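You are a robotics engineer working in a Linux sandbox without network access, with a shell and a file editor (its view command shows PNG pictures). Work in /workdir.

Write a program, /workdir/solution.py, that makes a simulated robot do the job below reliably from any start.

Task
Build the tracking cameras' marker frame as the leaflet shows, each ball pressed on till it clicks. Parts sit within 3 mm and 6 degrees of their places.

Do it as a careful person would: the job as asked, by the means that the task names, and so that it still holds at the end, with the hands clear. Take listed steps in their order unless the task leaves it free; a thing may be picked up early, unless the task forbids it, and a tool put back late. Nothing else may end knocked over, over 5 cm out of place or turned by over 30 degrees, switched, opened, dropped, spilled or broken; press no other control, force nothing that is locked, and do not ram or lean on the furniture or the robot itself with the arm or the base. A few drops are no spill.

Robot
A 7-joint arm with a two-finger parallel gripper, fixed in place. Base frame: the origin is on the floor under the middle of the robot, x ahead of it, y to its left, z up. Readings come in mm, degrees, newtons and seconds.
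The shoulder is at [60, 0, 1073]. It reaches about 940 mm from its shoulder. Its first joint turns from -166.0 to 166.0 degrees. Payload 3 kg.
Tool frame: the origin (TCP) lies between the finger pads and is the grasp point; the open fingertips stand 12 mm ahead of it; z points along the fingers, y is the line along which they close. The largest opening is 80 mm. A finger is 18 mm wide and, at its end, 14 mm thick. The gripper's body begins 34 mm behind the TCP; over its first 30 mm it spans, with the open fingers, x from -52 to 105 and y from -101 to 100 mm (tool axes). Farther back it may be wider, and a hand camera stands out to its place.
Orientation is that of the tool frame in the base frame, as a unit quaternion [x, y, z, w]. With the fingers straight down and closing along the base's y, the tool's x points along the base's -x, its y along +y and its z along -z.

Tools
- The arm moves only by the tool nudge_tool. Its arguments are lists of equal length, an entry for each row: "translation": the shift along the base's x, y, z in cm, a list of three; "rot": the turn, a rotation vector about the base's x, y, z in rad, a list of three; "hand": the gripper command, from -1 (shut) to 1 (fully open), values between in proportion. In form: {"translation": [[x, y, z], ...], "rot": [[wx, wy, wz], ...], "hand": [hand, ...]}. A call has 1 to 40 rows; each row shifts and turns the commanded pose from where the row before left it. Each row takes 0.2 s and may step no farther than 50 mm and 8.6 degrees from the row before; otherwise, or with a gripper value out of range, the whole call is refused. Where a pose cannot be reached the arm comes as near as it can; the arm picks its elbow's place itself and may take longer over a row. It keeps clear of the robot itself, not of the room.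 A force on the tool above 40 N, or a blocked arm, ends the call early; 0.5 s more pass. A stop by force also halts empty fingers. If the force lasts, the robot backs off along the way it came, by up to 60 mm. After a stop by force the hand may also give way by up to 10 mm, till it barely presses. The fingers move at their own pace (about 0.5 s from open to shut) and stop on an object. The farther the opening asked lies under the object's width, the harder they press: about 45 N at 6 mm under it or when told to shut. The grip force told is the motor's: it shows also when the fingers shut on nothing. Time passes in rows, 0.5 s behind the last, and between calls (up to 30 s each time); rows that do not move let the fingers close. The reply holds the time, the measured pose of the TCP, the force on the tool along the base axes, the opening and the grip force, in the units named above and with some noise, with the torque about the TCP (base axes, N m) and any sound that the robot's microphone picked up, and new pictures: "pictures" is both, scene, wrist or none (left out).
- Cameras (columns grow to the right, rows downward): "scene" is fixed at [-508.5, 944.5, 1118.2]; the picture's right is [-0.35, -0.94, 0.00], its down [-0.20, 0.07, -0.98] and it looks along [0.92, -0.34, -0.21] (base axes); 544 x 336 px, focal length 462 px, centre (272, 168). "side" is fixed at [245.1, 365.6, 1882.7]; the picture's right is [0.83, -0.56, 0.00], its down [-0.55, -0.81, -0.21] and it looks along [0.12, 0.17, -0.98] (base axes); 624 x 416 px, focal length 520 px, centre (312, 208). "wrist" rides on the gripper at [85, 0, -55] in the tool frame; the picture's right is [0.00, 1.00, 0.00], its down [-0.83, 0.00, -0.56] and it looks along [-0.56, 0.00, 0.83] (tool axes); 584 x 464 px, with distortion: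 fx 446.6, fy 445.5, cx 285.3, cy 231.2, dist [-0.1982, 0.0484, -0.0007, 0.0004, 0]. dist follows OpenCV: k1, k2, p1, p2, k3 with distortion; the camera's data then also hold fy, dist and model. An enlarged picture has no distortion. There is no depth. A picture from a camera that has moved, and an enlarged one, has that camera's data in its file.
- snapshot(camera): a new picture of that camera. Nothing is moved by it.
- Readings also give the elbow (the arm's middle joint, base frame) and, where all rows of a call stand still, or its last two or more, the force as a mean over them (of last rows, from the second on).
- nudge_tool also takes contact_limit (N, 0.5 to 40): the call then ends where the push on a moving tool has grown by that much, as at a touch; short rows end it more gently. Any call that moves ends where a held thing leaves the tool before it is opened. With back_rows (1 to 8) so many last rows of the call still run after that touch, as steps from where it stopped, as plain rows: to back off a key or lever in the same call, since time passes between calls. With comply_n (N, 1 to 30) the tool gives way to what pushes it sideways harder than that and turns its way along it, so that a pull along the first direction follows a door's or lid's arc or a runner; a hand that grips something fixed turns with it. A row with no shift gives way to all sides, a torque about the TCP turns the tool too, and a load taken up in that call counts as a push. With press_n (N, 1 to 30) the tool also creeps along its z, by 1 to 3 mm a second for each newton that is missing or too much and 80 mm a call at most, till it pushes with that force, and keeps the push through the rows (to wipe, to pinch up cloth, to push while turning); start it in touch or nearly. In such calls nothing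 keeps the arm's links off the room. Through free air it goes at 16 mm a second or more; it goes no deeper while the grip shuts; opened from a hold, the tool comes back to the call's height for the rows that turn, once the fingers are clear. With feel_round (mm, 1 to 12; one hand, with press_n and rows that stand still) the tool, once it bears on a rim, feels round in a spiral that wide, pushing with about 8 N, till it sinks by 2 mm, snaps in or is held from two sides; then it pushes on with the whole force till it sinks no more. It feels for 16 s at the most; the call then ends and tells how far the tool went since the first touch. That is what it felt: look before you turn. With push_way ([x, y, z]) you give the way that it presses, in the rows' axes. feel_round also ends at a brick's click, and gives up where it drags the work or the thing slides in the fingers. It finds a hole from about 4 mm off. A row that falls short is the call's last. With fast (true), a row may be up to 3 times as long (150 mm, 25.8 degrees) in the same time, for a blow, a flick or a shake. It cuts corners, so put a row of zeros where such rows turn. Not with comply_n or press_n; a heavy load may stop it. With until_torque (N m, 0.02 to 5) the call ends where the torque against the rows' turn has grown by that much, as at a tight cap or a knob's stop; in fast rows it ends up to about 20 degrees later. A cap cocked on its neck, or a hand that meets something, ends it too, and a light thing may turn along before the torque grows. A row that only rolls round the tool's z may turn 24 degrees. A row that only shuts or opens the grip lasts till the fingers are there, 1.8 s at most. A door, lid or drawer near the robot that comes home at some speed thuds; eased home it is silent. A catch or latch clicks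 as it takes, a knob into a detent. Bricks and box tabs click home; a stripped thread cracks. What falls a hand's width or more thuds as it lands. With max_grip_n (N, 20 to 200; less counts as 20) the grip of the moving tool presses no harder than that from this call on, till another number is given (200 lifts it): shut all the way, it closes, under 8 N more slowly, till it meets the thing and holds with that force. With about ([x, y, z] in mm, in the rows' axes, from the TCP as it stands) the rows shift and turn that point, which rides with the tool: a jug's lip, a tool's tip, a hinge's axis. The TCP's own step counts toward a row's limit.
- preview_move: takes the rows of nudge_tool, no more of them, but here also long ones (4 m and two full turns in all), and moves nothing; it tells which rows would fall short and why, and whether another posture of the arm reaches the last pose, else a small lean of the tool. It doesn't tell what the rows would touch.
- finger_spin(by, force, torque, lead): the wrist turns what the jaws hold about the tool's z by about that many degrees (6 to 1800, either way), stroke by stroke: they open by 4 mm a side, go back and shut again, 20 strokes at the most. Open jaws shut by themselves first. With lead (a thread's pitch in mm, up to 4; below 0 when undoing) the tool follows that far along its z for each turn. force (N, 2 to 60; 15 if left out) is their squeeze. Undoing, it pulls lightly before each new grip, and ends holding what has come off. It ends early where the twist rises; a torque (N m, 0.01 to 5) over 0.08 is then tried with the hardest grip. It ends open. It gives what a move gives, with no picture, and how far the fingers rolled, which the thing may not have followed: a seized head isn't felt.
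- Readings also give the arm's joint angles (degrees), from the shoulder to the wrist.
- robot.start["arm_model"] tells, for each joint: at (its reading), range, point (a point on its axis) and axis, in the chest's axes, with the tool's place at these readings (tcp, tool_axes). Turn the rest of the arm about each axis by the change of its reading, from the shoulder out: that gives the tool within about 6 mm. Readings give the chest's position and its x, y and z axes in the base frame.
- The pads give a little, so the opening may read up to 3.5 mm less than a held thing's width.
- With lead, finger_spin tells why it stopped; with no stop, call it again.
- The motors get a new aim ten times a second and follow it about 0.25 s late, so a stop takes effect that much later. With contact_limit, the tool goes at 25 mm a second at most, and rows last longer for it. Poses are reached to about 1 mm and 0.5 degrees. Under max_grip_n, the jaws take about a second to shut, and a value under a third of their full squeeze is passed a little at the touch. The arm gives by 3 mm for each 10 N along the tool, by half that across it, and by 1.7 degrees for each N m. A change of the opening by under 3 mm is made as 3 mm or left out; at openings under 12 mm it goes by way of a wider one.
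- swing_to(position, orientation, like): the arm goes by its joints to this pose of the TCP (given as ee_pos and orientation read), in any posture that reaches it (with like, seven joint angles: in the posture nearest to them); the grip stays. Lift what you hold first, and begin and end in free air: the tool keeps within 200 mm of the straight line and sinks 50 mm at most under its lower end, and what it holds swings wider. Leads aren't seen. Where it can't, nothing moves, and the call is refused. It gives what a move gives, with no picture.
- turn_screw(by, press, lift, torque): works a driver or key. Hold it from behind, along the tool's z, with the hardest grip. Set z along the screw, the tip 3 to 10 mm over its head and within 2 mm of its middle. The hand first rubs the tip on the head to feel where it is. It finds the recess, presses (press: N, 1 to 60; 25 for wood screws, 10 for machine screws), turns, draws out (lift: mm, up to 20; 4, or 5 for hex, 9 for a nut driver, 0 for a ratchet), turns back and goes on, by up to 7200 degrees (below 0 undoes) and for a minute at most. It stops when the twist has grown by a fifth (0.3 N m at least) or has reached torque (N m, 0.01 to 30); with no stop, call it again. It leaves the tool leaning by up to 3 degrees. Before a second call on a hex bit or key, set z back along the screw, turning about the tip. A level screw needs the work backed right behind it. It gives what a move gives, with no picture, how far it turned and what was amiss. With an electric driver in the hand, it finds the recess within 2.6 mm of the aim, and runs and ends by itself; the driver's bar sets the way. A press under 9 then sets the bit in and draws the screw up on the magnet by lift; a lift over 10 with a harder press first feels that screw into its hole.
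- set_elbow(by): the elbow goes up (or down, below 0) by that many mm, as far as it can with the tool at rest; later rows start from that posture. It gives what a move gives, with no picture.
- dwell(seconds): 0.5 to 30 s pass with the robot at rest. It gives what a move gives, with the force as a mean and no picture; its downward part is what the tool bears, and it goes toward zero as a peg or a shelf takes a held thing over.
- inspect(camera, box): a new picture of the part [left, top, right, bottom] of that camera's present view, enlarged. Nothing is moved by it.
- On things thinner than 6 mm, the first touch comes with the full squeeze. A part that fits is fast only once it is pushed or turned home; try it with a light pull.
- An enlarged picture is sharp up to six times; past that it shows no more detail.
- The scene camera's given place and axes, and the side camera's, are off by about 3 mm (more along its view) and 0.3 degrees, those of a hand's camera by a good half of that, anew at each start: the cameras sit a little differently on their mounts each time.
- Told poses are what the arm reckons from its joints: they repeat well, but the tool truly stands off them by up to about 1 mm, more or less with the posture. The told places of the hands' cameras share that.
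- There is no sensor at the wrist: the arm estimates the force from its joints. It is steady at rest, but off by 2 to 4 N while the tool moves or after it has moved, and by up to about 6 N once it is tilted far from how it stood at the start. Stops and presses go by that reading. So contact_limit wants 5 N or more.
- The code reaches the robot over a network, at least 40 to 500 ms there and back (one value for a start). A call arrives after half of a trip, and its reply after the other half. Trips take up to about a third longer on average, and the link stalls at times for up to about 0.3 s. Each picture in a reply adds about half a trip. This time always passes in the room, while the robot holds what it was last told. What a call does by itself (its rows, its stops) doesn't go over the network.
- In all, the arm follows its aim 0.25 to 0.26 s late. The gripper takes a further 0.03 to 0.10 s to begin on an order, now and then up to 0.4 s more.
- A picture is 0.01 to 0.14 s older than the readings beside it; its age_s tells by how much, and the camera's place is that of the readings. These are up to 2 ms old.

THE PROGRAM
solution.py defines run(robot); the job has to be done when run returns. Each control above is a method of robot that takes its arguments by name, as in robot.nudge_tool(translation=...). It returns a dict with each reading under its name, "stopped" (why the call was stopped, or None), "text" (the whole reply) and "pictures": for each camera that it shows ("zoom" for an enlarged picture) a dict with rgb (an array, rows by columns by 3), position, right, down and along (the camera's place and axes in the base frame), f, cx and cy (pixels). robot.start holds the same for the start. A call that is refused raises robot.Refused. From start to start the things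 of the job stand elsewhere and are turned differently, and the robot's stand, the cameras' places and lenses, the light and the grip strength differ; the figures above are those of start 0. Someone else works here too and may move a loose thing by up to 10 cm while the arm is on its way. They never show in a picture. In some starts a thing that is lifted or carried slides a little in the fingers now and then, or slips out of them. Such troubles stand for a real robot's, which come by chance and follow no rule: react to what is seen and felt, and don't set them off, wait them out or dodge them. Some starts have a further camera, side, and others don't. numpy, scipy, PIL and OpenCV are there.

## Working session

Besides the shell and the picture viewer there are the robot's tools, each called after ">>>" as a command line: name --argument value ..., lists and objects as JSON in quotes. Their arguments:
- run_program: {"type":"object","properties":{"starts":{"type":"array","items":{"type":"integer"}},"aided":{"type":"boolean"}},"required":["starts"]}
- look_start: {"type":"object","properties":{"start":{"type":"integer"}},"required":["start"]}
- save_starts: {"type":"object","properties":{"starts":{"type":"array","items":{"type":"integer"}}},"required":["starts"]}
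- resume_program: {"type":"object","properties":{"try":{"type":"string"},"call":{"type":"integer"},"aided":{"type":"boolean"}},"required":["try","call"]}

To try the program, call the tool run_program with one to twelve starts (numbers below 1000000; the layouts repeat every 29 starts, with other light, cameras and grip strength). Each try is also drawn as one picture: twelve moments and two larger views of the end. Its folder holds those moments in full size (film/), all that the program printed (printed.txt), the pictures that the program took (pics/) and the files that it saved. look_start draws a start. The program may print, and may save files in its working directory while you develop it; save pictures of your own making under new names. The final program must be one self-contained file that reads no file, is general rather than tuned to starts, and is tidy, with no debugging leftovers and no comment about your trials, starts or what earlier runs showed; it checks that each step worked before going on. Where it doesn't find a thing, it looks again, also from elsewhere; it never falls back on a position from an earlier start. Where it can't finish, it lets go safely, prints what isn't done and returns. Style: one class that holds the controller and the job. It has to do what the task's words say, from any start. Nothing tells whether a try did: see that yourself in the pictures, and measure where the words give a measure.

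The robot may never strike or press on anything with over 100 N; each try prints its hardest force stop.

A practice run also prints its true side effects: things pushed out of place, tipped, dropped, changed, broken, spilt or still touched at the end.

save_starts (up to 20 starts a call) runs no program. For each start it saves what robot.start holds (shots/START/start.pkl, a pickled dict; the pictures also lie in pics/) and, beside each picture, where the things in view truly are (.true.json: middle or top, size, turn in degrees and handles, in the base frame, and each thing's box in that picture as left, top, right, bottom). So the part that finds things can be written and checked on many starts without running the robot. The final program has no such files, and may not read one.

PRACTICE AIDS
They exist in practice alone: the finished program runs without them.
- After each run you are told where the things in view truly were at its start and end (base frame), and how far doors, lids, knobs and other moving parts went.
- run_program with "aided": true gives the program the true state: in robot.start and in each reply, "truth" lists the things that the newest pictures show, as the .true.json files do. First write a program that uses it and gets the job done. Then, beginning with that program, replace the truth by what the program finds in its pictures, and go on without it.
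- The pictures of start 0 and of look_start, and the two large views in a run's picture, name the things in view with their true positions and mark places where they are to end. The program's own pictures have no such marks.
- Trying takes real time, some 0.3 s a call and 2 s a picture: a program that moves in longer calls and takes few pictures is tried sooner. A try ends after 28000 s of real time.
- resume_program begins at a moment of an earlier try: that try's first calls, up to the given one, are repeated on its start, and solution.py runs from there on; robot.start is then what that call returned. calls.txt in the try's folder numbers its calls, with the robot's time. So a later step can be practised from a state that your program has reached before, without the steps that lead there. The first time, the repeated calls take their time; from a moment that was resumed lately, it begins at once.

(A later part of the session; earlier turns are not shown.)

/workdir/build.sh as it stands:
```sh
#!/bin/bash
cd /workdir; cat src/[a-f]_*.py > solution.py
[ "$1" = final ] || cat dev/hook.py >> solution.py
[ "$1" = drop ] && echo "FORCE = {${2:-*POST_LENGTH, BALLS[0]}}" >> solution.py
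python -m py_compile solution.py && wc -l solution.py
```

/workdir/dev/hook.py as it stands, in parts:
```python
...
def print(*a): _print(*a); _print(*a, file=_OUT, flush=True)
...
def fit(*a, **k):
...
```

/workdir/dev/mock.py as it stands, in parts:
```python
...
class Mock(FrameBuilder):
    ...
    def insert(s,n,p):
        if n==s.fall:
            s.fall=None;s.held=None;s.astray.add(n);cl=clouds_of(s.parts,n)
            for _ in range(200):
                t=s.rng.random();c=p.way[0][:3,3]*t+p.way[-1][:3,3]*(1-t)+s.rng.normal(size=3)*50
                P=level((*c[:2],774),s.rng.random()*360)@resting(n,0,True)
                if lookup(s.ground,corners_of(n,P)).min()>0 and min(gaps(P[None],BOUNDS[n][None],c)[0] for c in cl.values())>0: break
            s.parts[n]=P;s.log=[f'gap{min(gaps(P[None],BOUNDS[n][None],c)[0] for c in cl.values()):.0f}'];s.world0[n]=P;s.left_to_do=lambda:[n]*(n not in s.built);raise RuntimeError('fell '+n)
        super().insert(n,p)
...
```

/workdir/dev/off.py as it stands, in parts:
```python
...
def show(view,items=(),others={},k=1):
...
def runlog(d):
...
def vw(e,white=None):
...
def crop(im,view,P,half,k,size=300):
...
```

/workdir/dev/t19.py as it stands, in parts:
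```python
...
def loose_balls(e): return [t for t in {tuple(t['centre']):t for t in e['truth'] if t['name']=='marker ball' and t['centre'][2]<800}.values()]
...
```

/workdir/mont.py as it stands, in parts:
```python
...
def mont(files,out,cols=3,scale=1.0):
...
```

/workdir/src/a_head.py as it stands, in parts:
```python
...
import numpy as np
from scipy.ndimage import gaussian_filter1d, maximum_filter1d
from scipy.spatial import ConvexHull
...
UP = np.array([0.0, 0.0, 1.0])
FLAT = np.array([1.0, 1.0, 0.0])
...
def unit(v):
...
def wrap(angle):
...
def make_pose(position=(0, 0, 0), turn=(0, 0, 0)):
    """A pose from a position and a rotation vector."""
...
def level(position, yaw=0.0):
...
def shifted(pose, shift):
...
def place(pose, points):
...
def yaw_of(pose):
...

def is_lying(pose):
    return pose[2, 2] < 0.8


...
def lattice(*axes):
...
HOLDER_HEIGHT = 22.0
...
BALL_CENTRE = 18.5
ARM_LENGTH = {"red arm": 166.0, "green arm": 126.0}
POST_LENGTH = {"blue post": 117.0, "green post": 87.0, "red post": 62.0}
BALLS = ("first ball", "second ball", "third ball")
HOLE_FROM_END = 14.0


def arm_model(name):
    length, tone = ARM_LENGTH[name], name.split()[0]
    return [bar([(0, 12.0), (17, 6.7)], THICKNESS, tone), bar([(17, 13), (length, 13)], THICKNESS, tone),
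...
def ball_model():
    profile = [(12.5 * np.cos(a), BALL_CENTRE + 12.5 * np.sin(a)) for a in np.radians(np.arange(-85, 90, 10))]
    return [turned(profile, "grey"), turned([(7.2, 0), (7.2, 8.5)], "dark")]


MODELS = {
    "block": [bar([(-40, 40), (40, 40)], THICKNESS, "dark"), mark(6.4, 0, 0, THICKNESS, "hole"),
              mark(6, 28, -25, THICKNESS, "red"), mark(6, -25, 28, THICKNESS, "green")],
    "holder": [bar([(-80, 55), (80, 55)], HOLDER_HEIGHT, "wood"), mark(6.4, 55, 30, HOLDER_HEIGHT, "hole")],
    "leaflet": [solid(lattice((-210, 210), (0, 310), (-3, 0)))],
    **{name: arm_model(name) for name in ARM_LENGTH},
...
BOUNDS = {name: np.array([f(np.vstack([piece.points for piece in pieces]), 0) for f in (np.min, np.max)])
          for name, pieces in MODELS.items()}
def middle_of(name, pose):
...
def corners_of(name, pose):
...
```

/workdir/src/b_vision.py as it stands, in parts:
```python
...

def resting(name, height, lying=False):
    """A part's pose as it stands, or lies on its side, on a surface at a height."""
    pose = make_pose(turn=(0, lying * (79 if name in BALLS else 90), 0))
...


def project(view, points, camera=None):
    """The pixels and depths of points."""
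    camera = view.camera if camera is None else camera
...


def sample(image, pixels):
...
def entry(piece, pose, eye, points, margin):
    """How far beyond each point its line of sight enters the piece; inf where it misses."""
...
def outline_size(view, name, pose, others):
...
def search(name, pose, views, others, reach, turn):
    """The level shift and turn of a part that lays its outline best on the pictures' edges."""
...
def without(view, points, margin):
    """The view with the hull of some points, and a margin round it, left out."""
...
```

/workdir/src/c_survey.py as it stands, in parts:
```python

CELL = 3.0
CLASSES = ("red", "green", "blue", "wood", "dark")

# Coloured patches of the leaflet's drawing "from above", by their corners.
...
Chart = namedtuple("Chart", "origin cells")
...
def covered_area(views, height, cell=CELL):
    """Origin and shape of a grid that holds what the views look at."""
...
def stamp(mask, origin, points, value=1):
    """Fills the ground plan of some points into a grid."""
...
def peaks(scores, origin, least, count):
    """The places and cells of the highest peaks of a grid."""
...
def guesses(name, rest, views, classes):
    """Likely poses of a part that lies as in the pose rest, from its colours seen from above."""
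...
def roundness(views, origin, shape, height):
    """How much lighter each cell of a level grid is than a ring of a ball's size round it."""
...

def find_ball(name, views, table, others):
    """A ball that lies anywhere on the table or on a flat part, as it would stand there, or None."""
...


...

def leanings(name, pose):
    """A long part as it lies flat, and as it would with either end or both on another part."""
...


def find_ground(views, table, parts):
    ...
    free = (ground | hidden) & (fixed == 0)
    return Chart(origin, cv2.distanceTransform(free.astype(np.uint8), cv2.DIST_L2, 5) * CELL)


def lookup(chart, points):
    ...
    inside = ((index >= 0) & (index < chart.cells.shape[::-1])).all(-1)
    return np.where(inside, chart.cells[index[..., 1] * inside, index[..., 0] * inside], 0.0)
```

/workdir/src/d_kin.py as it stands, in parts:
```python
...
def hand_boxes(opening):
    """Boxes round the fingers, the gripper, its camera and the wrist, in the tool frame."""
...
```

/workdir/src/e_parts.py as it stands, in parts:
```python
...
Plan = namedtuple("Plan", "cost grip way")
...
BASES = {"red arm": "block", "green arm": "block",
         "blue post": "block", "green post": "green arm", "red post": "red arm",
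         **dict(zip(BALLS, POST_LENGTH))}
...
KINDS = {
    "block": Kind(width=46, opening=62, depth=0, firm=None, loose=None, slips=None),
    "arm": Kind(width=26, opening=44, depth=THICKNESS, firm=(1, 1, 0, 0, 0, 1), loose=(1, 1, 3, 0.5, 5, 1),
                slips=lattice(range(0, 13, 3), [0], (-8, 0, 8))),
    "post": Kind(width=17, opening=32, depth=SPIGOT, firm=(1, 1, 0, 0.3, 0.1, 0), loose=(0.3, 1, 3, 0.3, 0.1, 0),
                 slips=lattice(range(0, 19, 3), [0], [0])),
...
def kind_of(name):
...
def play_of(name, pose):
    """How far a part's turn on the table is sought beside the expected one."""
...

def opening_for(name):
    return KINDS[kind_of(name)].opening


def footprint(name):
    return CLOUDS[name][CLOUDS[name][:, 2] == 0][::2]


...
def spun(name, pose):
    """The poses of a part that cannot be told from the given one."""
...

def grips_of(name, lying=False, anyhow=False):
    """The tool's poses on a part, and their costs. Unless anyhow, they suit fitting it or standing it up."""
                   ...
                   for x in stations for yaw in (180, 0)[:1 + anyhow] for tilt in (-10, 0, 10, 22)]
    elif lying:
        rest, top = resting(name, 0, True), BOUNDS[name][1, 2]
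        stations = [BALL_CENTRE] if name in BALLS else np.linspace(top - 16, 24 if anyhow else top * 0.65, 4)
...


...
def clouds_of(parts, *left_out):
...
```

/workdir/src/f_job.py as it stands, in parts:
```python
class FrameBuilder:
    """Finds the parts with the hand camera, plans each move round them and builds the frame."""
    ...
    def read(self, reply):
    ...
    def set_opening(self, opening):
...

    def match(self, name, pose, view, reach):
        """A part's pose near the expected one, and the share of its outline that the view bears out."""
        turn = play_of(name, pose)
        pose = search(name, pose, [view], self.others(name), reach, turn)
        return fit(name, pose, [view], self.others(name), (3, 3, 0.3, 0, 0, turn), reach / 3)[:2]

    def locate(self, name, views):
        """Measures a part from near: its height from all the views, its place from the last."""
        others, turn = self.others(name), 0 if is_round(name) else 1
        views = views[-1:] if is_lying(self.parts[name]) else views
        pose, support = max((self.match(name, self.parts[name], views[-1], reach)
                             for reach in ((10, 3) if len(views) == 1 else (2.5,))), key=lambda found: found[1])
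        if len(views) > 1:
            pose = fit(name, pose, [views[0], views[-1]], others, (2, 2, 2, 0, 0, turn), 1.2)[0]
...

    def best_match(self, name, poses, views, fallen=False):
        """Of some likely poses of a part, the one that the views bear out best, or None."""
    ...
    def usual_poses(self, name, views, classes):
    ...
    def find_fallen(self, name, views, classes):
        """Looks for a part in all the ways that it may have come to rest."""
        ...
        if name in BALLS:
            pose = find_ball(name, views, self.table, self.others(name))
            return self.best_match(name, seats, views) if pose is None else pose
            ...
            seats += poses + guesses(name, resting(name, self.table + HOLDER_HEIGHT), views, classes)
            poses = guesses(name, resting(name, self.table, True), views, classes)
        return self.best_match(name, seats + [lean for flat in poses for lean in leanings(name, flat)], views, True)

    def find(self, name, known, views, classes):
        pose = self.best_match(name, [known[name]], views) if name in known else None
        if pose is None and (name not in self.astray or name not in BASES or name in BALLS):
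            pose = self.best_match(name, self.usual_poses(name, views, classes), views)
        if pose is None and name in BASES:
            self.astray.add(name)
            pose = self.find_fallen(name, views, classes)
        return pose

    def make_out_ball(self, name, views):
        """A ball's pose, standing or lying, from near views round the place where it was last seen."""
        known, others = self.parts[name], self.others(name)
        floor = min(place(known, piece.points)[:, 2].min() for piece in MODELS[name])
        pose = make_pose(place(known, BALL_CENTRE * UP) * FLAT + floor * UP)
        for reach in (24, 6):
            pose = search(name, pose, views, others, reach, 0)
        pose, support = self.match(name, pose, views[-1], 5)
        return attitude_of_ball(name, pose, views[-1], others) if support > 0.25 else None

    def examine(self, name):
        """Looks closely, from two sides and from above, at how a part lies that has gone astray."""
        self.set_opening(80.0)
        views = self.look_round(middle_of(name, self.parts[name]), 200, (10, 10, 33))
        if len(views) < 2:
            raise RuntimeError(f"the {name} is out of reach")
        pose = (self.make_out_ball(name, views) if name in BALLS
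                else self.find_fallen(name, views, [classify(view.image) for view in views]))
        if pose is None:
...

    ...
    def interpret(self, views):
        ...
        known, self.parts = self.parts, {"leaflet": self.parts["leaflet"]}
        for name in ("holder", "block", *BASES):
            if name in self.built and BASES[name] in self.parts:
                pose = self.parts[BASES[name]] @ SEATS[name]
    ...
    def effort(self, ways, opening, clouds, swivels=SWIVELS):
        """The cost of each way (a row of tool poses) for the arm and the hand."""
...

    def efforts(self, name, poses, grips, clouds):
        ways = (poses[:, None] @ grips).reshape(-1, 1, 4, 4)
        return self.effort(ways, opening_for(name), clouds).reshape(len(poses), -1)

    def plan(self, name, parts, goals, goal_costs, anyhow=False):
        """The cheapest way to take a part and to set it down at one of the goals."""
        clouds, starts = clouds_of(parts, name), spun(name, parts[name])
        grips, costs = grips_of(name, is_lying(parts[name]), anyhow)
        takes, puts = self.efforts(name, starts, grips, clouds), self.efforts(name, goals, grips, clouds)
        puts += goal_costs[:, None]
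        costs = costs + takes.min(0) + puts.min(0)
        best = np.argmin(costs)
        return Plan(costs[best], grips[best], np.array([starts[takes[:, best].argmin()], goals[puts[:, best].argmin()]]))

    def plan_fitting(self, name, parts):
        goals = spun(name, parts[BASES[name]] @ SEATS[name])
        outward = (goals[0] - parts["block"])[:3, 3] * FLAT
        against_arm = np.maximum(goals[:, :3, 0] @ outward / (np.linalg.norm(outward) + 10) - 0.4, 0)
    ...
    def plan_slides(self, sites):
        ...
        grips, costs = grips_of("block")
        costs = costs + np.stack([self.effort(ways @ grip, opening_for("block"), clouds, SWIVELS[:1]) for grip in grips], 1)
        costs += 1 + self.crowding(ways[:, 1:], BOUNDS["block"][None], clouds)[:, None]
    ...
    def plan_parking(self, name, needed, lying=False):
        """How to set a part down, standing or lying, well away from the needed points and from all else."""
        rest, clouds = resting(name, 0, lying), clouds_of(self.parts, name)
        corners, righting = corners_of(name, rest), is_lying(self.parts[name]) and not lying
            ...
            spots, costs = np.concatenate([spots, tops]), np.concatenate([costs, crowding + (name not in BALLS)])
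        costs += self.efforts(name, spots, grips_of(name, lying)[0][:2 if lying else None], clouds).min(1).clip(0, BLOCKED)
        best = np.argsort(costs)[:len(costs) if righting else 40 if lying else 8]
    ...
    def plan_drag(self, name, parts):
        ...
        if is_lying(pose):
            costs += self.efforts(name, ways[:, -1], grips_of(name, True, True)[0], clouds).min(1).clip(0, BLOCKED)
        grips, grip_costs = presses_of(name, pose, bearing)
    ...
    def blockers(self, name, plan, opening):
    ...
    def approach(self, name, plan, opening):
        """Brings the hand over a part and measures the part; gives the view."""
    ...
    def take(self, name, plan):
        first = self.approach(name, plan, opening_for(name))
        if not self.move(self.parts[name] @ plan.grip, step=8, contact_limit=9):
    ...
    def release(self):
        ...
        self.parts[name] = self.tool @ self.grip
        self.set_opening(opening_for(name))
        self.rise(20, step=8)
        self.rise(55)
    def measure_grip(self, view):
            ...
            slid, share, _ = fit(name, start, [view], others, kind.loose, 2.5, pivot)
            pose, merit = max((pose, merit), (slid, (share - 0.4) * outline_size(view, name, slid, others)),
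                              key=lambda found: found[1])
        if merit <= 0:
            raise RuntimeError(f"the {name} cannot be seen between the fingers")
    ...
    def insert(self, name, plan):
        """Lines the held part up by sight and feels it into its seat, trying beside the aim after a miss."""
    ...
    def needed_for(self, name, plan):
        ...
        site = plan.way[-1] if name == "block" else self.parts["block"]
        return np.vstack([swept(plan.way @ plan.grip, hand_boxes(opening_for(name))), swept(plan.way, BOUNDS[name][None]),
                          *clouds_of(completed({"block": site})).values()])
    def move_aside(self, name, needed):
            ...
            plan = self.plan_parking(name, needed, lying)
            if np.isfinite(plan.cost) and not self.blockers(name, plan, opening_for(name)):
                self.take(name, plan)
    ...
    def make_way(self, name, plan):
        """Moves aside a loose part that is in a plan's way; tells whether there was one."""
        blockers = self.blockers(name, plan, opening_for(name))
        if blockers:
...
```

View /workdir/tmp/a.png

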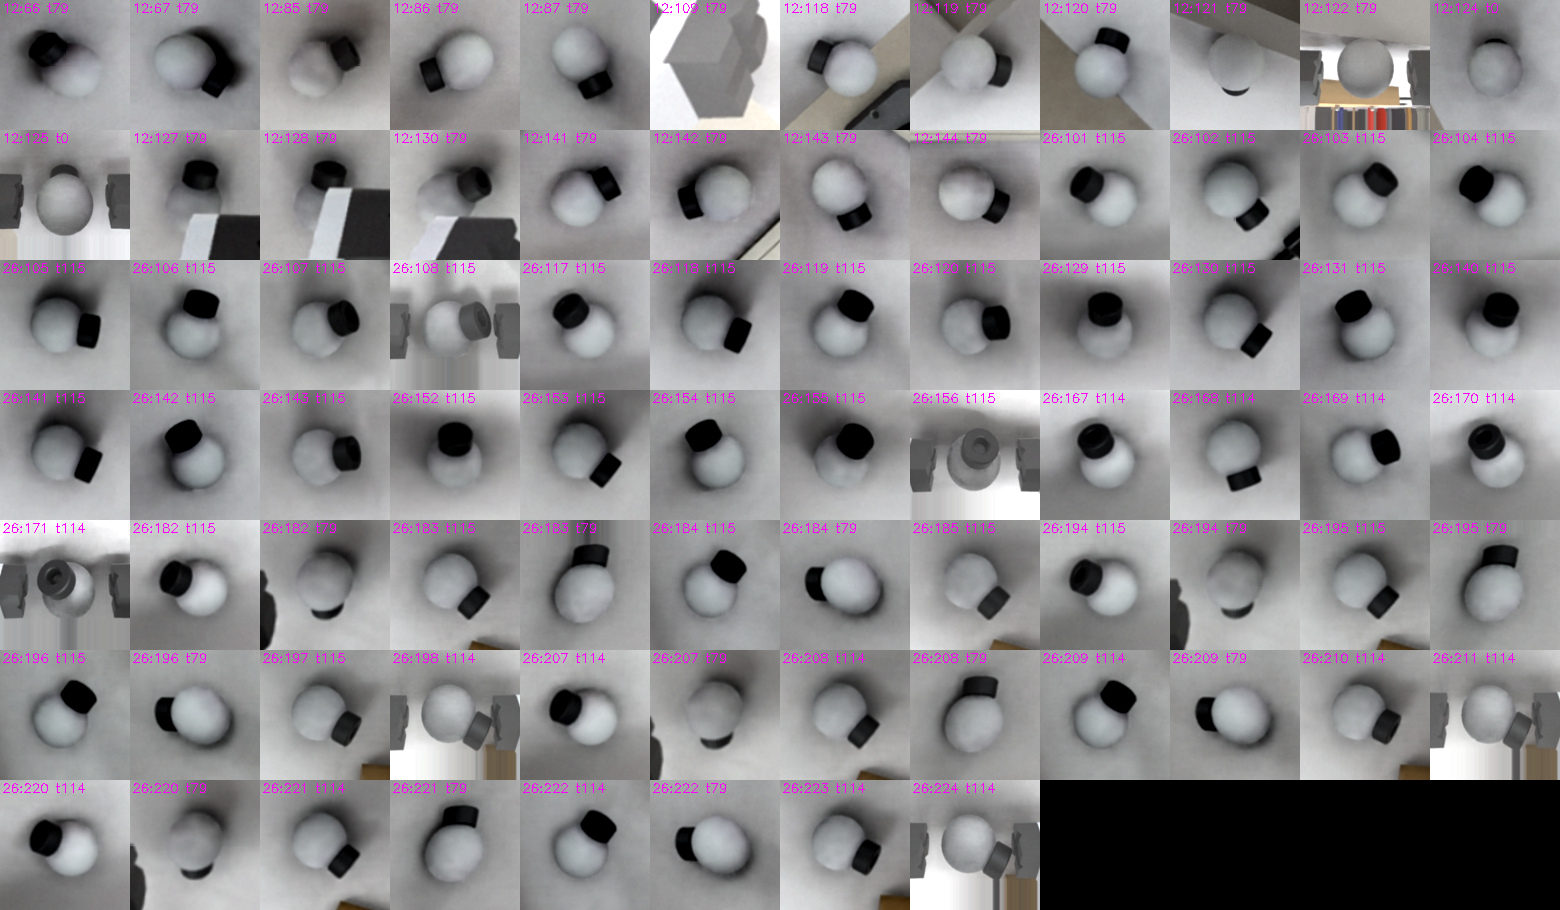

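```bash
cd /workdir/dev; cat > t20.py <<'E'
from t19 import *
def attitude(centre, floor, tilt, yaw):
    height = floor + (BALL_CENTRE if tilt == 0 else 12.5)
    return level(centre * FLAT + height * UP, yaw) @ make_pose(turn=(0, tilt, 0)) @ make_pose(-BALL_CENTRE * UP)
def sight(name, view, centre, floor, others, reach):
    best=[]
    for tilt, yaw in [(0, 0), *lattice((79, 115, 150), range(0, 360, 40))]:
        pose = attitude(centre, floor, tilt, yaw); turn = 20 * (tilt > 0)
        for r in (reach, 7): pose = search(name, pose, [view], others, r, turn)
        pivot = level(place(pose, BALL_CENTRE * UP), yaw_of(pose))
        pose, support, _ = fit(name, pose, [view], others, (3, 3, 0, 0, 10 * (tilt > 90), turn), 2.5, pivot)
        best.append(((support - 0.3) * outline_size(view, name, pose, others), support, pose))
    return max(best, key=lambda b: b[0])
cases=[]
for r in ('022_start12','022_start26','021_start10','021_start20'):
    L=runlog(r)
    for i,e in enumerate(L):
        for t in loose_balls(e):
            if e['held']: continue
            P=np.array(t['centre']);c=e['picture'];d=(P-c['position'])@c['along']
            if d>260 or d<150: continue
            v=vw(e);px,d=project(v,P)
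            if not(60<px[0]<600 and 60<px[1]<400): continue
            cases.append((r,i+1,e,t,v))
def tilt_of(p): return np.degrees(np.arccos(np.clip(p[2,2],-1,1)))
def one(k):
    r,i,e,t,v=cases[k];rng=np.random.default_rng(k);t0=time.time()
    P=np.array(t['centre'],float);others={n:p for n,p in e['parts'].items() if n not in BALLS}
    m,s,p=sight('first ball',v,P+rng.uniform(-25,25,3),e['table'],others,35)
    err=np.linalg.norm((middle_of('first ball',p)-P)[:2]);dy=wrap(yaw_of(p)+90-t['yaw'])*(t['tilt']>0)
    ray=np.degrees(np.arccos(-unit(P-v.camera[:3,3])[2]))
    bad=err>3 or abs(dy)>12 or abs(tilt_of(p)-t['tilt'])>12
    return bad,f"{r[-2:]}:{i} view{ray:.0f} t{t['tilt']}->{tilt_of(p):.0f} e{err:.1f} dy{dy:.0f} s{s:.2f} m{m:.0f} {time.time()-t0:.1f}s",s
if __name__=='__main__':
    from multiprocessing import Pool
    with Pool(2) as Q: R=Q.map(one,range(len(cases)))
    print(len(R),sum(b for b,_,_ in R),np.percentile([s for b,_,s in R if not b],[0,10,50]));[print(x) for b,x,_ in R if b];print([x for b,x,_ in R if not b][::9])
E
OMP_NUM_THREADS=1 timeout 550 python t20.py
```

```text
97 88 [0.74 0.74 0.79]
12:66 view37 t79->79 e0.3 dy20 s0.59 m26 2.6s
12:67 view32 t79->79 e0.3 dy19 s0.63 m32 2.2s
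12:85 view34 t79->79 e0.8 dy-134 s0.73 m35 2.4s
12:86 view19 t79->79 e0.6 dy-133 s0.82 m42 3.0s
12:87 view19 t79->79 e0.2 dy-134 s0.66 m32 2.6s
12:118 view23 t79->79 e0.1 dy179 s0.81 m41 2.4s
12:119 view24 t79->79 e1.2 dy176 s0.75 m38 2.3s
12:120 view1 t79->96 e0.9 dy178 s0.64 m30 2.1s
12:124 view27 t0->115 e5.6 dy-0 s0.50 m16 2.4s
12:130 view44 t79->79 e4.4 dy-131 s0.54 m12 2.0s
12:141 view24 t79->79 e0.4 dy-135 s0.71 m37 2.2s
12:142 view33 t79->79 e0.8 dy-134 s0.76 m37 2.3s
12:143 view5 t79->79 e0.9 dy-135 s0.90 m47 2.1s
12:144 view13 t79->120 e1.2 dy-123 s0.71 m38 2.2s
26:101 view21 t115->111 e1.7 dy-128 s0.64 m31 2.3s
26:102 view35 t115->115 e1.2 dy-136 s0.90 m49 2.1s
26:103 view1 t115->136 e0.3 dy-136 s0.71 m39 2.4s
26:104 view17 t115->110 e1.0 dy-130 s0.67 m34 2.3s
26:105 view28 t115->109 e0.8 dy-139 s0.92 m55 2.2s
26:106 view3 t115->138 e0.3 dy-132 s0.62 m30 2.0s
26:107 view15 t115->108 e1.2 dy-138 s0.80 m46 2.3s
26:117 view21 t115->108 e1.1 dy-162 s0.65 m32 2.6s
26:118 view25 t115->108 e0.7 dy-171 s0.91 m48 2.2s
26:119 view2 t115->135 e0.3 dy-169 s0.64 m32 2.2s
26:120 view15 t115->108 e0.7 dy-170 s0.83 m48 2.4s
26:129 view22 t115->120 e12.8 dy111 s0.52 m20 2.3s
26:130 view29 t115->115 e0.7 dy-168 s0.86 m44 2.2s
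26:131 view1 t115->108 e1.0 dy-168 s0.71 m38 2.3s
26:140 view24 t115->124 e12.9 dy113 s0.51 m19 2.4s
26:141 view26 t115->110 e0.6 dy-170 s0.87 m51 2.5s
26:142 view2 t115->110 e1.8 dy-159 s0.64 m31 2.3s
26:143 view15 t115->109 e0.5 dy-171 s0.85 m50 2.2s
26:152 view23 t115->120 e12.5 dy114 s0.59 m26 2.2s
26:153 view28 t115->115 e1.1 dy-169 s0.90 m47 2.1s
26:154 view1 t115->138 e0.3 dy-171 s0.60 m28 2.2s
26:155 view24 t115->106 e1.5 dy-174 s0.51 m19 2.4s
26:167 view25 t114->111 e0.2 dy-123 s0.77 m44 2.5s
26:168 view25 t114->115 e0.9 dy-123 s0.85 m43 2.6s
26:169 view2 t114->109 e1.7 dy-132 s0.63 m30 2.4s
26:170 view27 t114->111 e0.3 dy-122 s0.74 m41 2.5s
26:182 view24 t115->112 e0.2 dy156 s0.69 m36 2.4s
26:183 view25 t115->108 e0.3 dy150 s0.91 m48 2.2s
26:184 view1 t115->110 e1.4 dy146 s0.73 m39 2.3s
26:184 view27 t79->79 e1.0 dy-177 s0.70 m37 2.5s
26:185 view25 t115->108 e0.1 dy150 s0.85 m49 2.3s
26:194 view23 t115->111 e0.1 dy154 s0.70 m37 2.4s
26:194 view44 t79->79 e1.5 dy-178 s0.86 m44 2.4s
26:195 view26 t115->111 e0.7 dy152 s0.73 m39 2.1s
26:195 view21 t79->79 e1.0 dy-178 s0.85 m48 2.9s
26:196 view2 t115->109 e0.8 dy155 s0.81 m47 2.4s
26:196 view27 t79->79 e0.9 dy-177 s0.77 m44 2.5s
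26:197 view25 t115->109 e0.2 dy150 s0.93 m56 2.2s
26:207 view22 t114->111 e0.3 dy158 s0.65 m32 2.2s
26:207 view43 t79->79 e1.4 dy-178 s0.86 m44 2.3s
26:208 view27 t114->110 e0.7 dy157 s0.81 m45 2.3s
26:208 view20 t79->79 e1.0 dy-178 s0.94 m55 2.8s
26:209 view3 t114->109 e1.2 dy152 s0.74 m40 2.3s
26:209 view25 t79->79 e1.0 dy-177 s0.65 m32 2.0s
26:210 view25 t114->109 e0.3 dy155 s0.90 m53 1.7s
26:220 view22 t114->110 e0.2 dy160 s0.63 m30 1.6s
26:220 view43 t79->79 e1.0 dy-178 s0.81 m40 1.6s
26:221 view26 t114->109 e0.8 dy156 s0.91 m54 1.6s
26:221 view20 t79->79 e0.7 dy-177 s0.77 m41 2.1s
26:222 view2 t114->109 e1.1 dy152 s0.78 m44 2.3s
26:222 view26 t79->79 e0.9 dy-177 s0.71 m38 2.3s
26:223 view26 t114->109 e0.2 dy155 s0.92 m55 2.4s
10:111 view23 t0->79 e12.7 dy-0 s0.38 m7 2.5s
10:113 view1 t0->79 e2.6 dy0 s0.53 m19 1.7s
10:122 view24 t0->121 e0.7 dy-0 s0.52 m20 1.7s
10:124 view1 t0->79 e3.3 dy-0 s0.53 m19 1.7s
10:133 view24 t0->79 e2.7 dy0 s0.35 m5 1.7s
10:135 view1 t0->79 e3.4 dy-0 s0.56 m21 2.1s
10:144 view24 t0->79 e1.2 dy-0 s0.37 m6 1.9s
10:146 view1 t0->79 e2.2 dy0 s0.53 m19 2.5s
10:155 view24 t0->79 e0.2 dy0 s0.42 m11 2.5s
10:157 view0 t0->79 e3.5 dy-0 s0.56 m21 2.4s
10:166 view24 t0->79 e0.3 dy0 s0.33 m3 2.6s
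10:168 view0 t0->79 e2.5 dy0 s0.53 m18 2.5s
10:177 view24 t0->79 e2.4 dy0 s0.43 m12 2.7s
10:179 view1 t0->79 e2.5 dy0 s0.56 m20 2.5s
10:188 view24 t0->79 e0.8 dy-0 s0.46 m14 2.5s
10:190 view1 t0->79 e3.4 dy-0 s0.51 m17 2.7s
10:199 view24 t0->0 e11.6 dy-0 s0.29 m-1 2.5s
10:201 view1 t0->79 e2.8 dy0 s0.47 m14 2.5s
20:116 view24 t0->79 e2.4 dy-0 s0.61 m27 2.7s
20:117 view23 t0->79 e2.1 dy-0 s0.50 m18 2.4s
20:118 view1 t0->157 e1.5 dy0 s0.52 m20 2.6s
20:119 view26 t0->79 e0.5 dy0 s0.34 m4 2.6s
['10:112 view24 t0->0 e0.7 dy-0 s0.80 m33 2.5s']
```

```bash
cd /workdir/dev; cat > t21.py <<'E'
from t20 import *
ims=[]
for r,i in (('26',105),('26',103),('26',129),('26',154),('26',168),('26',155),('12',120),('12',143),('12',144),('26',208)):
    _,_,e,t,v=[c for c in cases if c[0][-2:]==r and c[1]==i][0]
    P=np.array(t['centre'],float);n='first ball';best=[]
    for yaw in range(0,360,20):
        pose=attitude(P,e['table'],t['tilt'],yaw);pose=shifted(pose,(P-middle_of(n,pose))*FLAT)
        pose=search(n,pose,[v],{},3,10)
        pose,s,_=fit(n,pose,[v],{},(2,2,0,0,0,10),2,level(place(pose,BALL_CENTRE*UP),yaw_of(pose)));best.append((s,pose))
    s,p=max(best,key=lambda b:b[0])
    im=crop(show(v,[(n,p)],{},4),v,P,22,4,300);cv2.putText(im,f'{r}:{i} {s:.2f}',(5,20),0,0.6,(255,0,255),2);ims.append(im)
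mont(ims,'/workdir/tmp/a.png',5,1)
E
python t21.py
```

```text
(no output)
```

View /workdir/tmp/a.png

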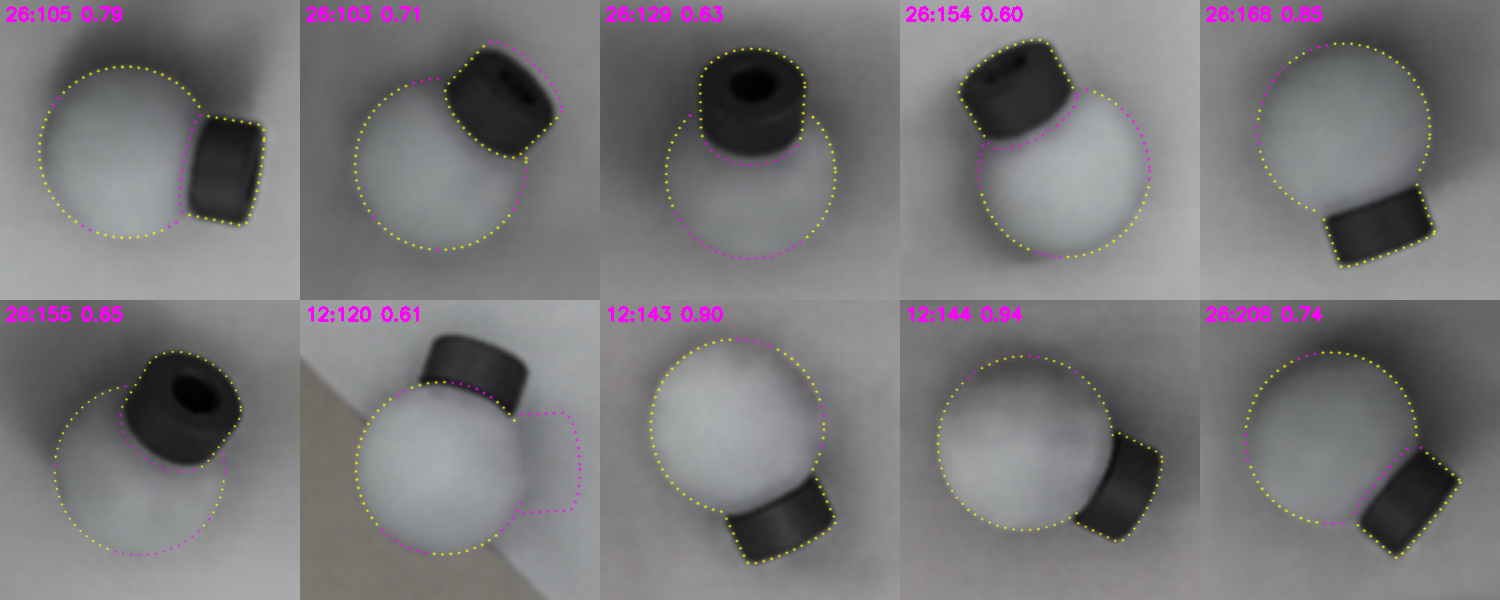

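```bash
cd /workdir; sed -i 's/turned(\[(7.2, 0), (7.2, 8.5)\], "dark")/turned([(7.2, 0), (7.2, 7.2)], "dark")/' src/a_head.py; cd dev; python - <<'E'
s=open('t20.py').read()
a=s.index('def sight');b=s.index('cases=[]')
s=s[:a]+'''def misprint(view, name, pose):
    """The share of a ball in a view that is black where its sphere should show, or light where its collar should."""
    points = place(pose, lattice(range(-12, 13, 2), range(-12, 13, 2), range(1, 31, 2)))
    depths = np.array([entry(piece, pose, view.camera[:3, 3], points, -0.8) for piece in MODELS[name]])
    pixels = project(view, points)[0][None]
    seen = np.isfinite(depths.min(0)) & (sample(view.valid, pixels)[0] > 0.99)
    light, collar = sample(view.image, pixels)[0].max(1)[seen], depths.argmin(0)[seen] == 1
    return np.mean((light < 0.5 * np.percentile(light, 60)) != collar) if len(light) else 1.0
def sight(name, view, centre, floor, others, reach):
    best=[]
    for tilt, yaw in [(0, 0), *lattice((79, 115, 150), range(0, 360, 40))]:
        pose = attitude(centre, floor, tilt, yaw); turn = 20 * (tilt > 0)
        for r in (reach, 7): pose = search(name, pose, [view], others, r, turn)
        pivot = level(place(pose, BALL_CENTRE * UP), yaw_of(pose))
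        pose, support, _ = fit(name, pose, [view], others, (3, 3, 0, 0, 0, turn), 2.5, pivot)
        best.append((support - 4 * misprint(view, name, pose), support, pose))
    return max(best, key=lambda b: b[0])
'''+s[b:]
s=s.replace("or abs(dy)>12 ","").replace("dy{dy:.0f} ","").replace("m{m:.0f}","m{m:.2f}").replace(",s\nif",",m\nif")
open('t20.py','w').write(s)
E
OMP_NUM_THREADS=1 timeout 550 python t20.py
```

```text
97 18 [0.32 0.53 0.69]
12:124 view27 t0->0 e17.5 s0.15 m0.03 2.6s
12:144 view13 t79->115 e1.1 s0.79 m0.48 2.4s
10:111 view23 t0->0 e7.8 s0.33 m0.33 2.8s
10:122 view24 t0->0 e7.7 s0.35 m0.28 2.5s
10:124 view1 t0->0 e5.8 s0.27 m0.27 3.5s
10:133 view24 t0->0 e6.2 s0.35 m0.28 2.9s
10:135 view1 t0->0 e6.2 s0.24 m0.24 3.6s
10:144 view24 t0->0 e11.2 s0.33 m0.31 3.3s
10:155 view24 t0->0 e7.4 s0.30 m0.26 2.4s
10:157 view0 t0->0 e6.2 s0.36 m0.36 3.0s
10:166 view24 t0->0 e10.8 s0.18 m0.15 3.4s
10:168 view0 t0->0 e5.2 s0.36 m0.36 2.7s
10:177 view24 t0->0 e6.8 s0.35 m0.26 3.6s
10:179 view1 t0->0 e3.7 s0.24 m0.24 2.6s
10:188 view24 t0->0 e11.5 s0.32 m0.28 2.5s
10:199 view24 t0->0 e11.6 s0.29 m0.25 2.9s
20:117 view23 t0->0 e5.5 s0.24 m0.20 3.1s
20:119 view26 t0->0 e16.2 s0.21 m0.13 3.9s
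['12:66 view37 t79->79 e0.3 s0.72 m0.51 3.1s', '12:141 view24 t79->79 e0.3 s0.84 m0.73 2.8s', '26:107 view15 t115->115 e1.1 s0.80 m0.62 2.4s', '26:141 view26 t115->115 e0.9 s0.89 m0.82 2.5s', '26:169 view2 t114->115 e1.8 s0.66 m0.54 2.8s', '26:195 view26 t115->115 e0.9 s0.87 m0.82 2.4s', '26:209 view3 t114->115 e1.3 s0.78 m0.67 3.4s', '26:223 view26 t114->115 e0.5 s0.94 m0.85 3.2s', '10:178 view23 t0->0 e0.5 s0.83 m0.82 3.3s']
```

```bash
cd /workdir && python - <<'E'
def edit(p,pairs):
    s=open(p).read()
    for a,b in pairs:
        if isinstance(a,tuple): i=s.index(a[0]);j=s.index(a[1],i);s=s[:i]+b+s[j:]
        else:
            assert s.count(a)==1,(a,s.count(a));s=s.replace(a,b)
    open(p,'w').write(s)
open('dev/ed.py','w').write('''def edit(p,pairs):
    p='/workdir/'+p;s=open(p).read()
    for a,b in pairs:
        if isinstance(a,tuple): i=s.index(a[0]);j=s.index(a[1],i);s=s[:i]+b+s[j:]
        else:
            assert s.count(a)==1,(a,s.count(a));s=s.replace(a,b)
    open(p,'w').write(s)
''')
edit('src/a_head.py',[('''def is_lying(pose):
    return pose[2, 2] < 0.8
''','''def tilt_of(pose):
    return np.degrees(np.arccos(np.clip(pose[2, 2], -1, 1)))


def is_lying(pose):
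    return tilt_of(pose) > 40
'''),('''HOLE_FROM_END = 14.0
''','''HOLE_FROM_END = 14.0
# The tilt of a part that lies on its side. A ball may also rest with its collar in the air.
LYING = {**dict.fromkeys(POST_LENGTH, 90.0), **dict.fromkeys(BALLS, 79.0)}
BALL_TILTS = (79.0, 115.0, 150.0)
''')])
edit('src/b_vision.py',[(('def resting(','def project('),'''def floor_under(name, pose):
    return min(place(pose, piece.points)[:, 2].min() for piece in MODELS[name])


def resting(name, height, tilt=0.0):
    """A part's pose as it stands, or lies tilted, on a surface at a height."""
    pose = make_pose(turn=(0, tilt, 0))
    return shifted(pose, (height - floor_under(name, pose)) * UP - middle_of(name, pose) * FLAT * (tilt > 0))


''')])
edit('src/c_survey.py',[(('def find_ball(','def leanings('),'''def find_ball(views, table, ground, others):
    """A ball that lies anywhere on the table or on a flat part, as it would stand there, or None."""
    for other in filter(is_round, others):
        views = [without(view, corners_of(other, others[other]), 1) for view in views]
    origin, shape = covered_area(views, table)
    raised = np.zeros(shape, np.uint8)
    for other in {"holder", "block", *ARM_LENGTH} & others.keys():
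        stamp(raised, origin, corners_of(other, others[other]))
    score = np.where(raised, *(roundness(views, origin, shape, table + 15 + rise) for rise in (HOLDER_HEIGHT, 0)))
    for spot, cell in peaks(score, origin, 0.62, 4):
        if raised[cell] or ground is None or lookup(ground, spot) > -20:
            return make_pose(spot + (table + HOLDER_HEIGHT * raised[cell]) * UP)
    return None


def misprint(view, name, pose):
    """The share of a ball in a view that is black where its sphere should show, or light where its collar should."""
    points = place(pose, lattice(range(-12, 13, 2), range(-12, 13, 2), range(1, 31, 2)))
    depths = np.array([entry(piece, pose, view.camera[:3, 3], points, -0.8) for piece in MODELS[name]])
    pixels = project(view, points)[0][None]
    seen = np.isfinite(depths.min(0)) & (sample(view.valid, pixels)[0] > 0.99)
    light, collar = sample(view.image, pixels)[0].max(1)[seen], depths.argmin(0)[seen] == 1
    return np.mean((light < 0.5 * np.percentile(light, 60)) != collar) if len(light) else 1.0


'''),('''    return Chart(origin, cv2.distanceTransform(free.astype(np.uint8), cv2.DIST_L2, 5) * CELL)''',
'''    inside, outside = (cv2.distanceTransform(side.astype(np.uint8), cv2.DIST_L2, 5) * CELL for side in (free, ~free))
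    return Chart(origin, np.maximum(inside - outside, OFF_GROUND))'''),
("index[..., 0] * inside], 0.0)","index[..., 0] * inside], OFF_GROUND)"),
('CELL = 3.0\n','CELL = 3.0\nOFF_GROUND = -25.0\n')])
edit('src/e_parts.py',[(('def opening_for(','def footprint('),'''def opening_for(name, pose):
    """How wide the fingers open for a part: wider for a ball on its side, which may still be rolling."""
    return KINDS[kind_of(name)].opening + 12 * (name in BALLS and is_lying(pose))


'''),('def grips_of(name, lying=False, anyhow=False):','def grips_of(name, pose=np.eye(4), anyhow=False):'),
('''    elif lying:
        rest, top = resting(name, 0, True), BOUNDS[name][1, 2]''','''    elif is_lying(pose):
        rest, top = resting(name, 0, tilt_of(pose) if name in BALLS else LYING[name]), BOUNDS[name][1, 2]''')])
edit('src/f_job.py',[
(('    def match(self','    def locate(self'),'''    def match(self, name, pose, view, reach):
        """A part's pose near the expected one, and the share of its outline that the view bears out."""
        turn = play_of(name, pose)
        for span in (reach, 7) if reach > 12 else (reach,):
            pose = search(name, pose, [view], self.others(name), span, turn)
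        return fit(name, pose, [view], self.others(name), (3, 3, 0.3, 0, 0, turn), span / 3)[:2]

'''),
(('        views = views[-1:] if is_lying','        if len(views) > 1:'),'''        views, reaches = (views[-1:], (3, 10, 30)) if is_lying(self.parts[name]) else (views, (3, 10))
        pose, support = max((self.match(name, self.parts[name], views[-1], reach)
                             for reach in (reaches if len(views) == 1 else reaches[:1])), key=lambda found: found[1])
'''),
("pose = find_ball(name, views, self.table, self.others(name))","pose = find_ball(views, self.table, self.ground, self.others(name))"),
("guesses(name, resting(name, self.table, True), views, classes)","guesses(name, resting(name, self.table, LYING[name]), views, classes)"),
(('    def find(self','    def examine(self'),'''    def find(self, name, known, views, classes):
        """A part's pose: where it was, else where such parts stand, else wherever it may have fallen."""
        astray = name in self.astray and name in BASES
        pose = self.find_fallen(name, views, classes) if astray else None
        if pose is None and name in known:
            pose = self.best_match(name, [known[name]], views)
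        if pose is None and not astray:
            pose = self.best_match(name, self.usual_poses(name, views, classes), views)
        if pose is None and not astray and name in BASES:
            self.astray.add(name)
            pose = self.find_fallen(name, views, classes)
        return pose

    def make_out_ball(self, name, views):
        """A ball's pose from near views. One on its side may roll on, so it is followed from view to view."""
        known, others = self.parts[name], self.others(name)
        spot = middle_of(name, known) * FLAT + floor_under(name, known) * UP
        standing = search(name, search(name, make_pose(spot), views, others, 24, 0), views, others, 6, 0)
        found = [(0.0, standing)] + [(0.0, level(spot, yaw) @ resting(name, 0, tilt))
                                     for tilt, yaw in lattice(BALL_TILTS, range(0, 360, 40))]
        for view, reach in zip(views[-2:], (40, 12)):
            matches = [self.match(name, pose, view, reach if is_lying(pose) else 3) for _, pose in found]
            found = sorted(((score + support - 4 * misprint(view, name, pose), pose)
                            for (score, _), (pose, support) in zip(found, matches)), key=lambda item: -item[0])[:6]
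        return found[0][1] if found[0][0] > 0.7 else None

'''),
('''        for name in ("holder", "block", *BASES):
''','''        for name in sorted(("holder", "block", *BASES), key=lambda name: name in BALLS and name in self.astray):
'''),
(('    def efforts(self','    def plan_fitting('),'''    def efforts(self, name, poses, grips, clouds):
        ways = (poses[:, None] @ grips).reshape(-1, 1, 4, 4)
        return self.effort(ways, opening_for(name, poses[0]), clouds).reshape(len(poses), -1)

    def plan(self, name, parts, goals, goal_costs, anyhow=False):
        """The cheapest way to take a part and to set it down at one of the goals."""
        clouds, starts = clouds_of(parts, name), spun(name, parts[name])
        grips, costs = grips_of(name, parts[name], anyhow)
        takes = self.efforts(name, starts, grips, clouds)
        best = np.argsort(costs + takes.min(0))[:40]
        grips, costs, takes = grips[best], costs[best], takes[:, best]
        puts = self.efforts(name, goals, grips, clouds) + goal_costs[:, None]
        costs = costs + takes.min(0) + puts.min(0)
        best = np.argmin(costs)
        return Plan(costs[best], grips[best], np.array([starts[takes[:, best].argmin()], goals[puts[:, best].argmin()]]))

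'''),
('opening_for("block"), clouds','opening_for("block", block), clouds'),
("rest, clouds = resting(name, 0, lying), clouds_of","rest, clouds = resting(name, 0, LYING[name] if lying else 0), clouds_of"),
("grips_of(name, lying)[0][:2 if lying else None]","grips_of(name, rest)[0][:2 if lying else None]"),
("grips_of(name, True, True)[0]","grips_of(name, pose, True)[0]"),
("first = self.approach(name, plan, opening_for(name))","first = self.approach(name, plan, opening_for(name, plan.way[0]))"),
("self.set_opening(opening_for(name))\n","self.set_opening(opening_for(name, self.parts[name]))\n"),
("hand_boxes(opening_for(name))), swept","hand_boxes(opening_for(name, plan.way[0]))), swept"),
("not self.blockers(name, plan, opening_for(name)):","not self.blockers(name, plan, opening_for(name, plan.way[0])):"),
("blockers = self.blockers(name, plan, opening_for(name))","blockers = self.blockers(name, plan, opening_for(name, plan.way[0]))"),
])
E
sed -i 's/resting(n,0,True)/resting(n,0,LYING[n])/' dev/*.py; grep -n "gaussian_filter1d\|attitude_of_ball" src/*.py; sed -i 's/from scipy.ndimage import gaussian_filter1d, maximum_filter1d/from scipy.ndimage import maximum_filter1d/' src/a_head.py; grep -A8 "706 p120" runs/022_start12/trace.txt | cut -c1-170; cd dev; cat > t22.py <<'E'
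from t19 import *
from t10 import builder
import re
jobs=[]
for r in ('022_start12','022_start26','021_start10','021_start20'):
    L=runlog(r);near=[i for i,e in enumerate(L) if e['width']>75 and e['tool'][2,3]<1000 and i>25]
    k=0
    while k<len(near)-2:
        if near[k+2]-near[k]==2: jobs.append((r,L,near[k]));k+=3
        else: k+=1
def one(k):
    r,L,i=jobs[k];e=L[i+2];t0=time.time();V=[vw(x) for x in L[i:i+3]]
    b=FrameBuilder.__new__(FrameBuilder);b.parts=dict(L[i]['parts']);b.table=e['table']
    c=V[-1].camera;spot=c[:3,3]+200*c[:3,2];n=min(b.parts,key=lambda n:np.linalg.norm(middle_of(n,b.parts[n])-spot))
    if n not in BALLS: return ''
    p=b.make_out_ball(n,V);T=[t for t in e['truth'] if t['name']=='marker ball'];t=min(T,key=lambda t:np.linalg.norm(t['centre']-spot)) if T else dict(centre=np.zeros(3),tilt=-1)
    return f"{r[-2:]}:{i+3} off{np.linalg.norm(t['centre']-spot):.0f} t{t['tilt']}->"+('None' if p is None else f"{tilt_of(p):.0f} e{np.linalg.norm((middle_of(n,p)-t['centre'])[:2]):.1f}")+f' {time.time()-t0:.0f}s; '
if __name__=='__main__':
    from multiprocessing import Pool
    with Pool(2) as Q: print(''.join(Q.map(one,range(len(jobs)))))
E
sed -i '/from t10/d' t22.py; OMP_NUM_THREADS=1 timeout 500 python t22.py
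```

```text
src/a_head.py:11:from scipy.ndimage import gaussian_filter1d, maximum_filter1d
[706 p120] EXAM second ball [592.62 207.24 786.66] yaw -110 tilt 79 cpu 0 TRUE ((593.0, 208.0, 785.0), 163.0, 79)
[706 p120] PARK ('second ball',) (False,) cost 0.5 cpu 1.0 grip [-4.45  0.   19.36] tilt 52 [597.82 221.52] -110 -> [617.82 241.52] 55
[706 p120] TAKE ('second ball',) () cost 0.5 cpu 0.0 grip [-4.45  0.   19.36] tilt 52 [597.82 221.52] -110 -> [617.82 241.52] 55
[713 p121]    loc second ball 1 d [ 0.09 -0.22  0.15] -0.08 sup 0.65 z 8.87
[718 p122]    loc second ball 2 d [ 0.6   3.52 -0.08] -2.06 sup 0.90 z 8.27
[720 p122]    width 22.7 F [2.2, -0.1, 1.1] q [  16   30    6  125   70   18 -114]
[731 p122]    rows True 20 z 46/57 dq [-11.   1.  11.  -1.   0.  -4.  -5.]
[732 p123]    grip second ball d [ 3.2  -1.24  0.43] [-4.03 -9.12 -0.05] tcp [-4.16 -0.03 20.14] 
[739 p123]    sink 3.9/12.0 lag 1.6 F [1.7, 0.9, 3.8] drift [-0.3 -0.1]
[743 p123] SET [617.82 241.52 774.77] False
[743 p123] TAKE ('second ball',) () cost 0.2 cpu 0.0 grip [ 0.  0. 19.] tilt 10 [616.94 240.98] 115 -> [521.3  562.68] -48
12:68 off3 t0->0 e0.2 4s; 12:87 off87 t79->None 4s; 12:98 off217 t79->None 3s; 12:109 off148 t79->None 4s; 12:120 off9 t79->79 e0.5 4s; 12:132 off92 t0->None 3s; 12:143 off22 t79->79 e0.9 3s; 12:155 off517 t79->None 3s; 12:167 off512 t79->None 3s; 12:178 off513 t79->None 3s; 12:190 off513 t79->None 3s; 12:202 off515 t79->None 4s; 26:84 off3 t0->0 e0.6 4s; 26:103 off4 t115->115 e1.0 3s; 26:106 off12 t115->None 4s; 26:119 off5 t115->115 e0.9 4s; 26:131 off8 t115->115 e1.2 4s; 26:142 off5 t115->115 e1.1 3s; 26:154 off5 t115->115 e0.8 3s; 26:169 off2 t114->115 e1.3 4s; 26:184 off4 t115->115 e0.6 4s; 26:196 off7 t115->115 e0.8 4s; 26:209 off10 t114->115 e1.3 3s; 26:222 off8 t114->115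 e1.2 4s; 10:113 off7 t0->0 e0.2 4s; 10:124 off6 t0->0 e0.2 4s; 10:135 off6 t0->0 e0.4 4s; 10:146 off3 t0->0 e0.4 5s; 10:157 off4 t0->0 e0.5 5s; 10:168 off4 t0->0 e0.4 4s; 10:179 off5 t0->0 e0.5 4s; 10:190 off5 t0->0 e0.3 4s; 10:201 off3 t0->0 e0.5 3s; 20:118 off6 t0->0 e2.0 5s; 
```

```bash
cd /workdir && python - <<'E'
import sys;sys.path.insert(0,'dev')
from ed import edit
edit('src/f_job.py',[('''            pose, merit = max((pose, merit), (slid, (share - 0.4) * outline_size(view, name, slid, others)),
                              key=lambda found: found[1])
''','''            rival = (share - 0.4) * outline_size(view, name, slid, others) * (1 - np.hypot(roll, pitch) / 200)
            if rival > merit:
                pose, merit = slid, rival
''')])
E
./build.sh drop "*BALLS"
```

```text
1738 solution.py
```

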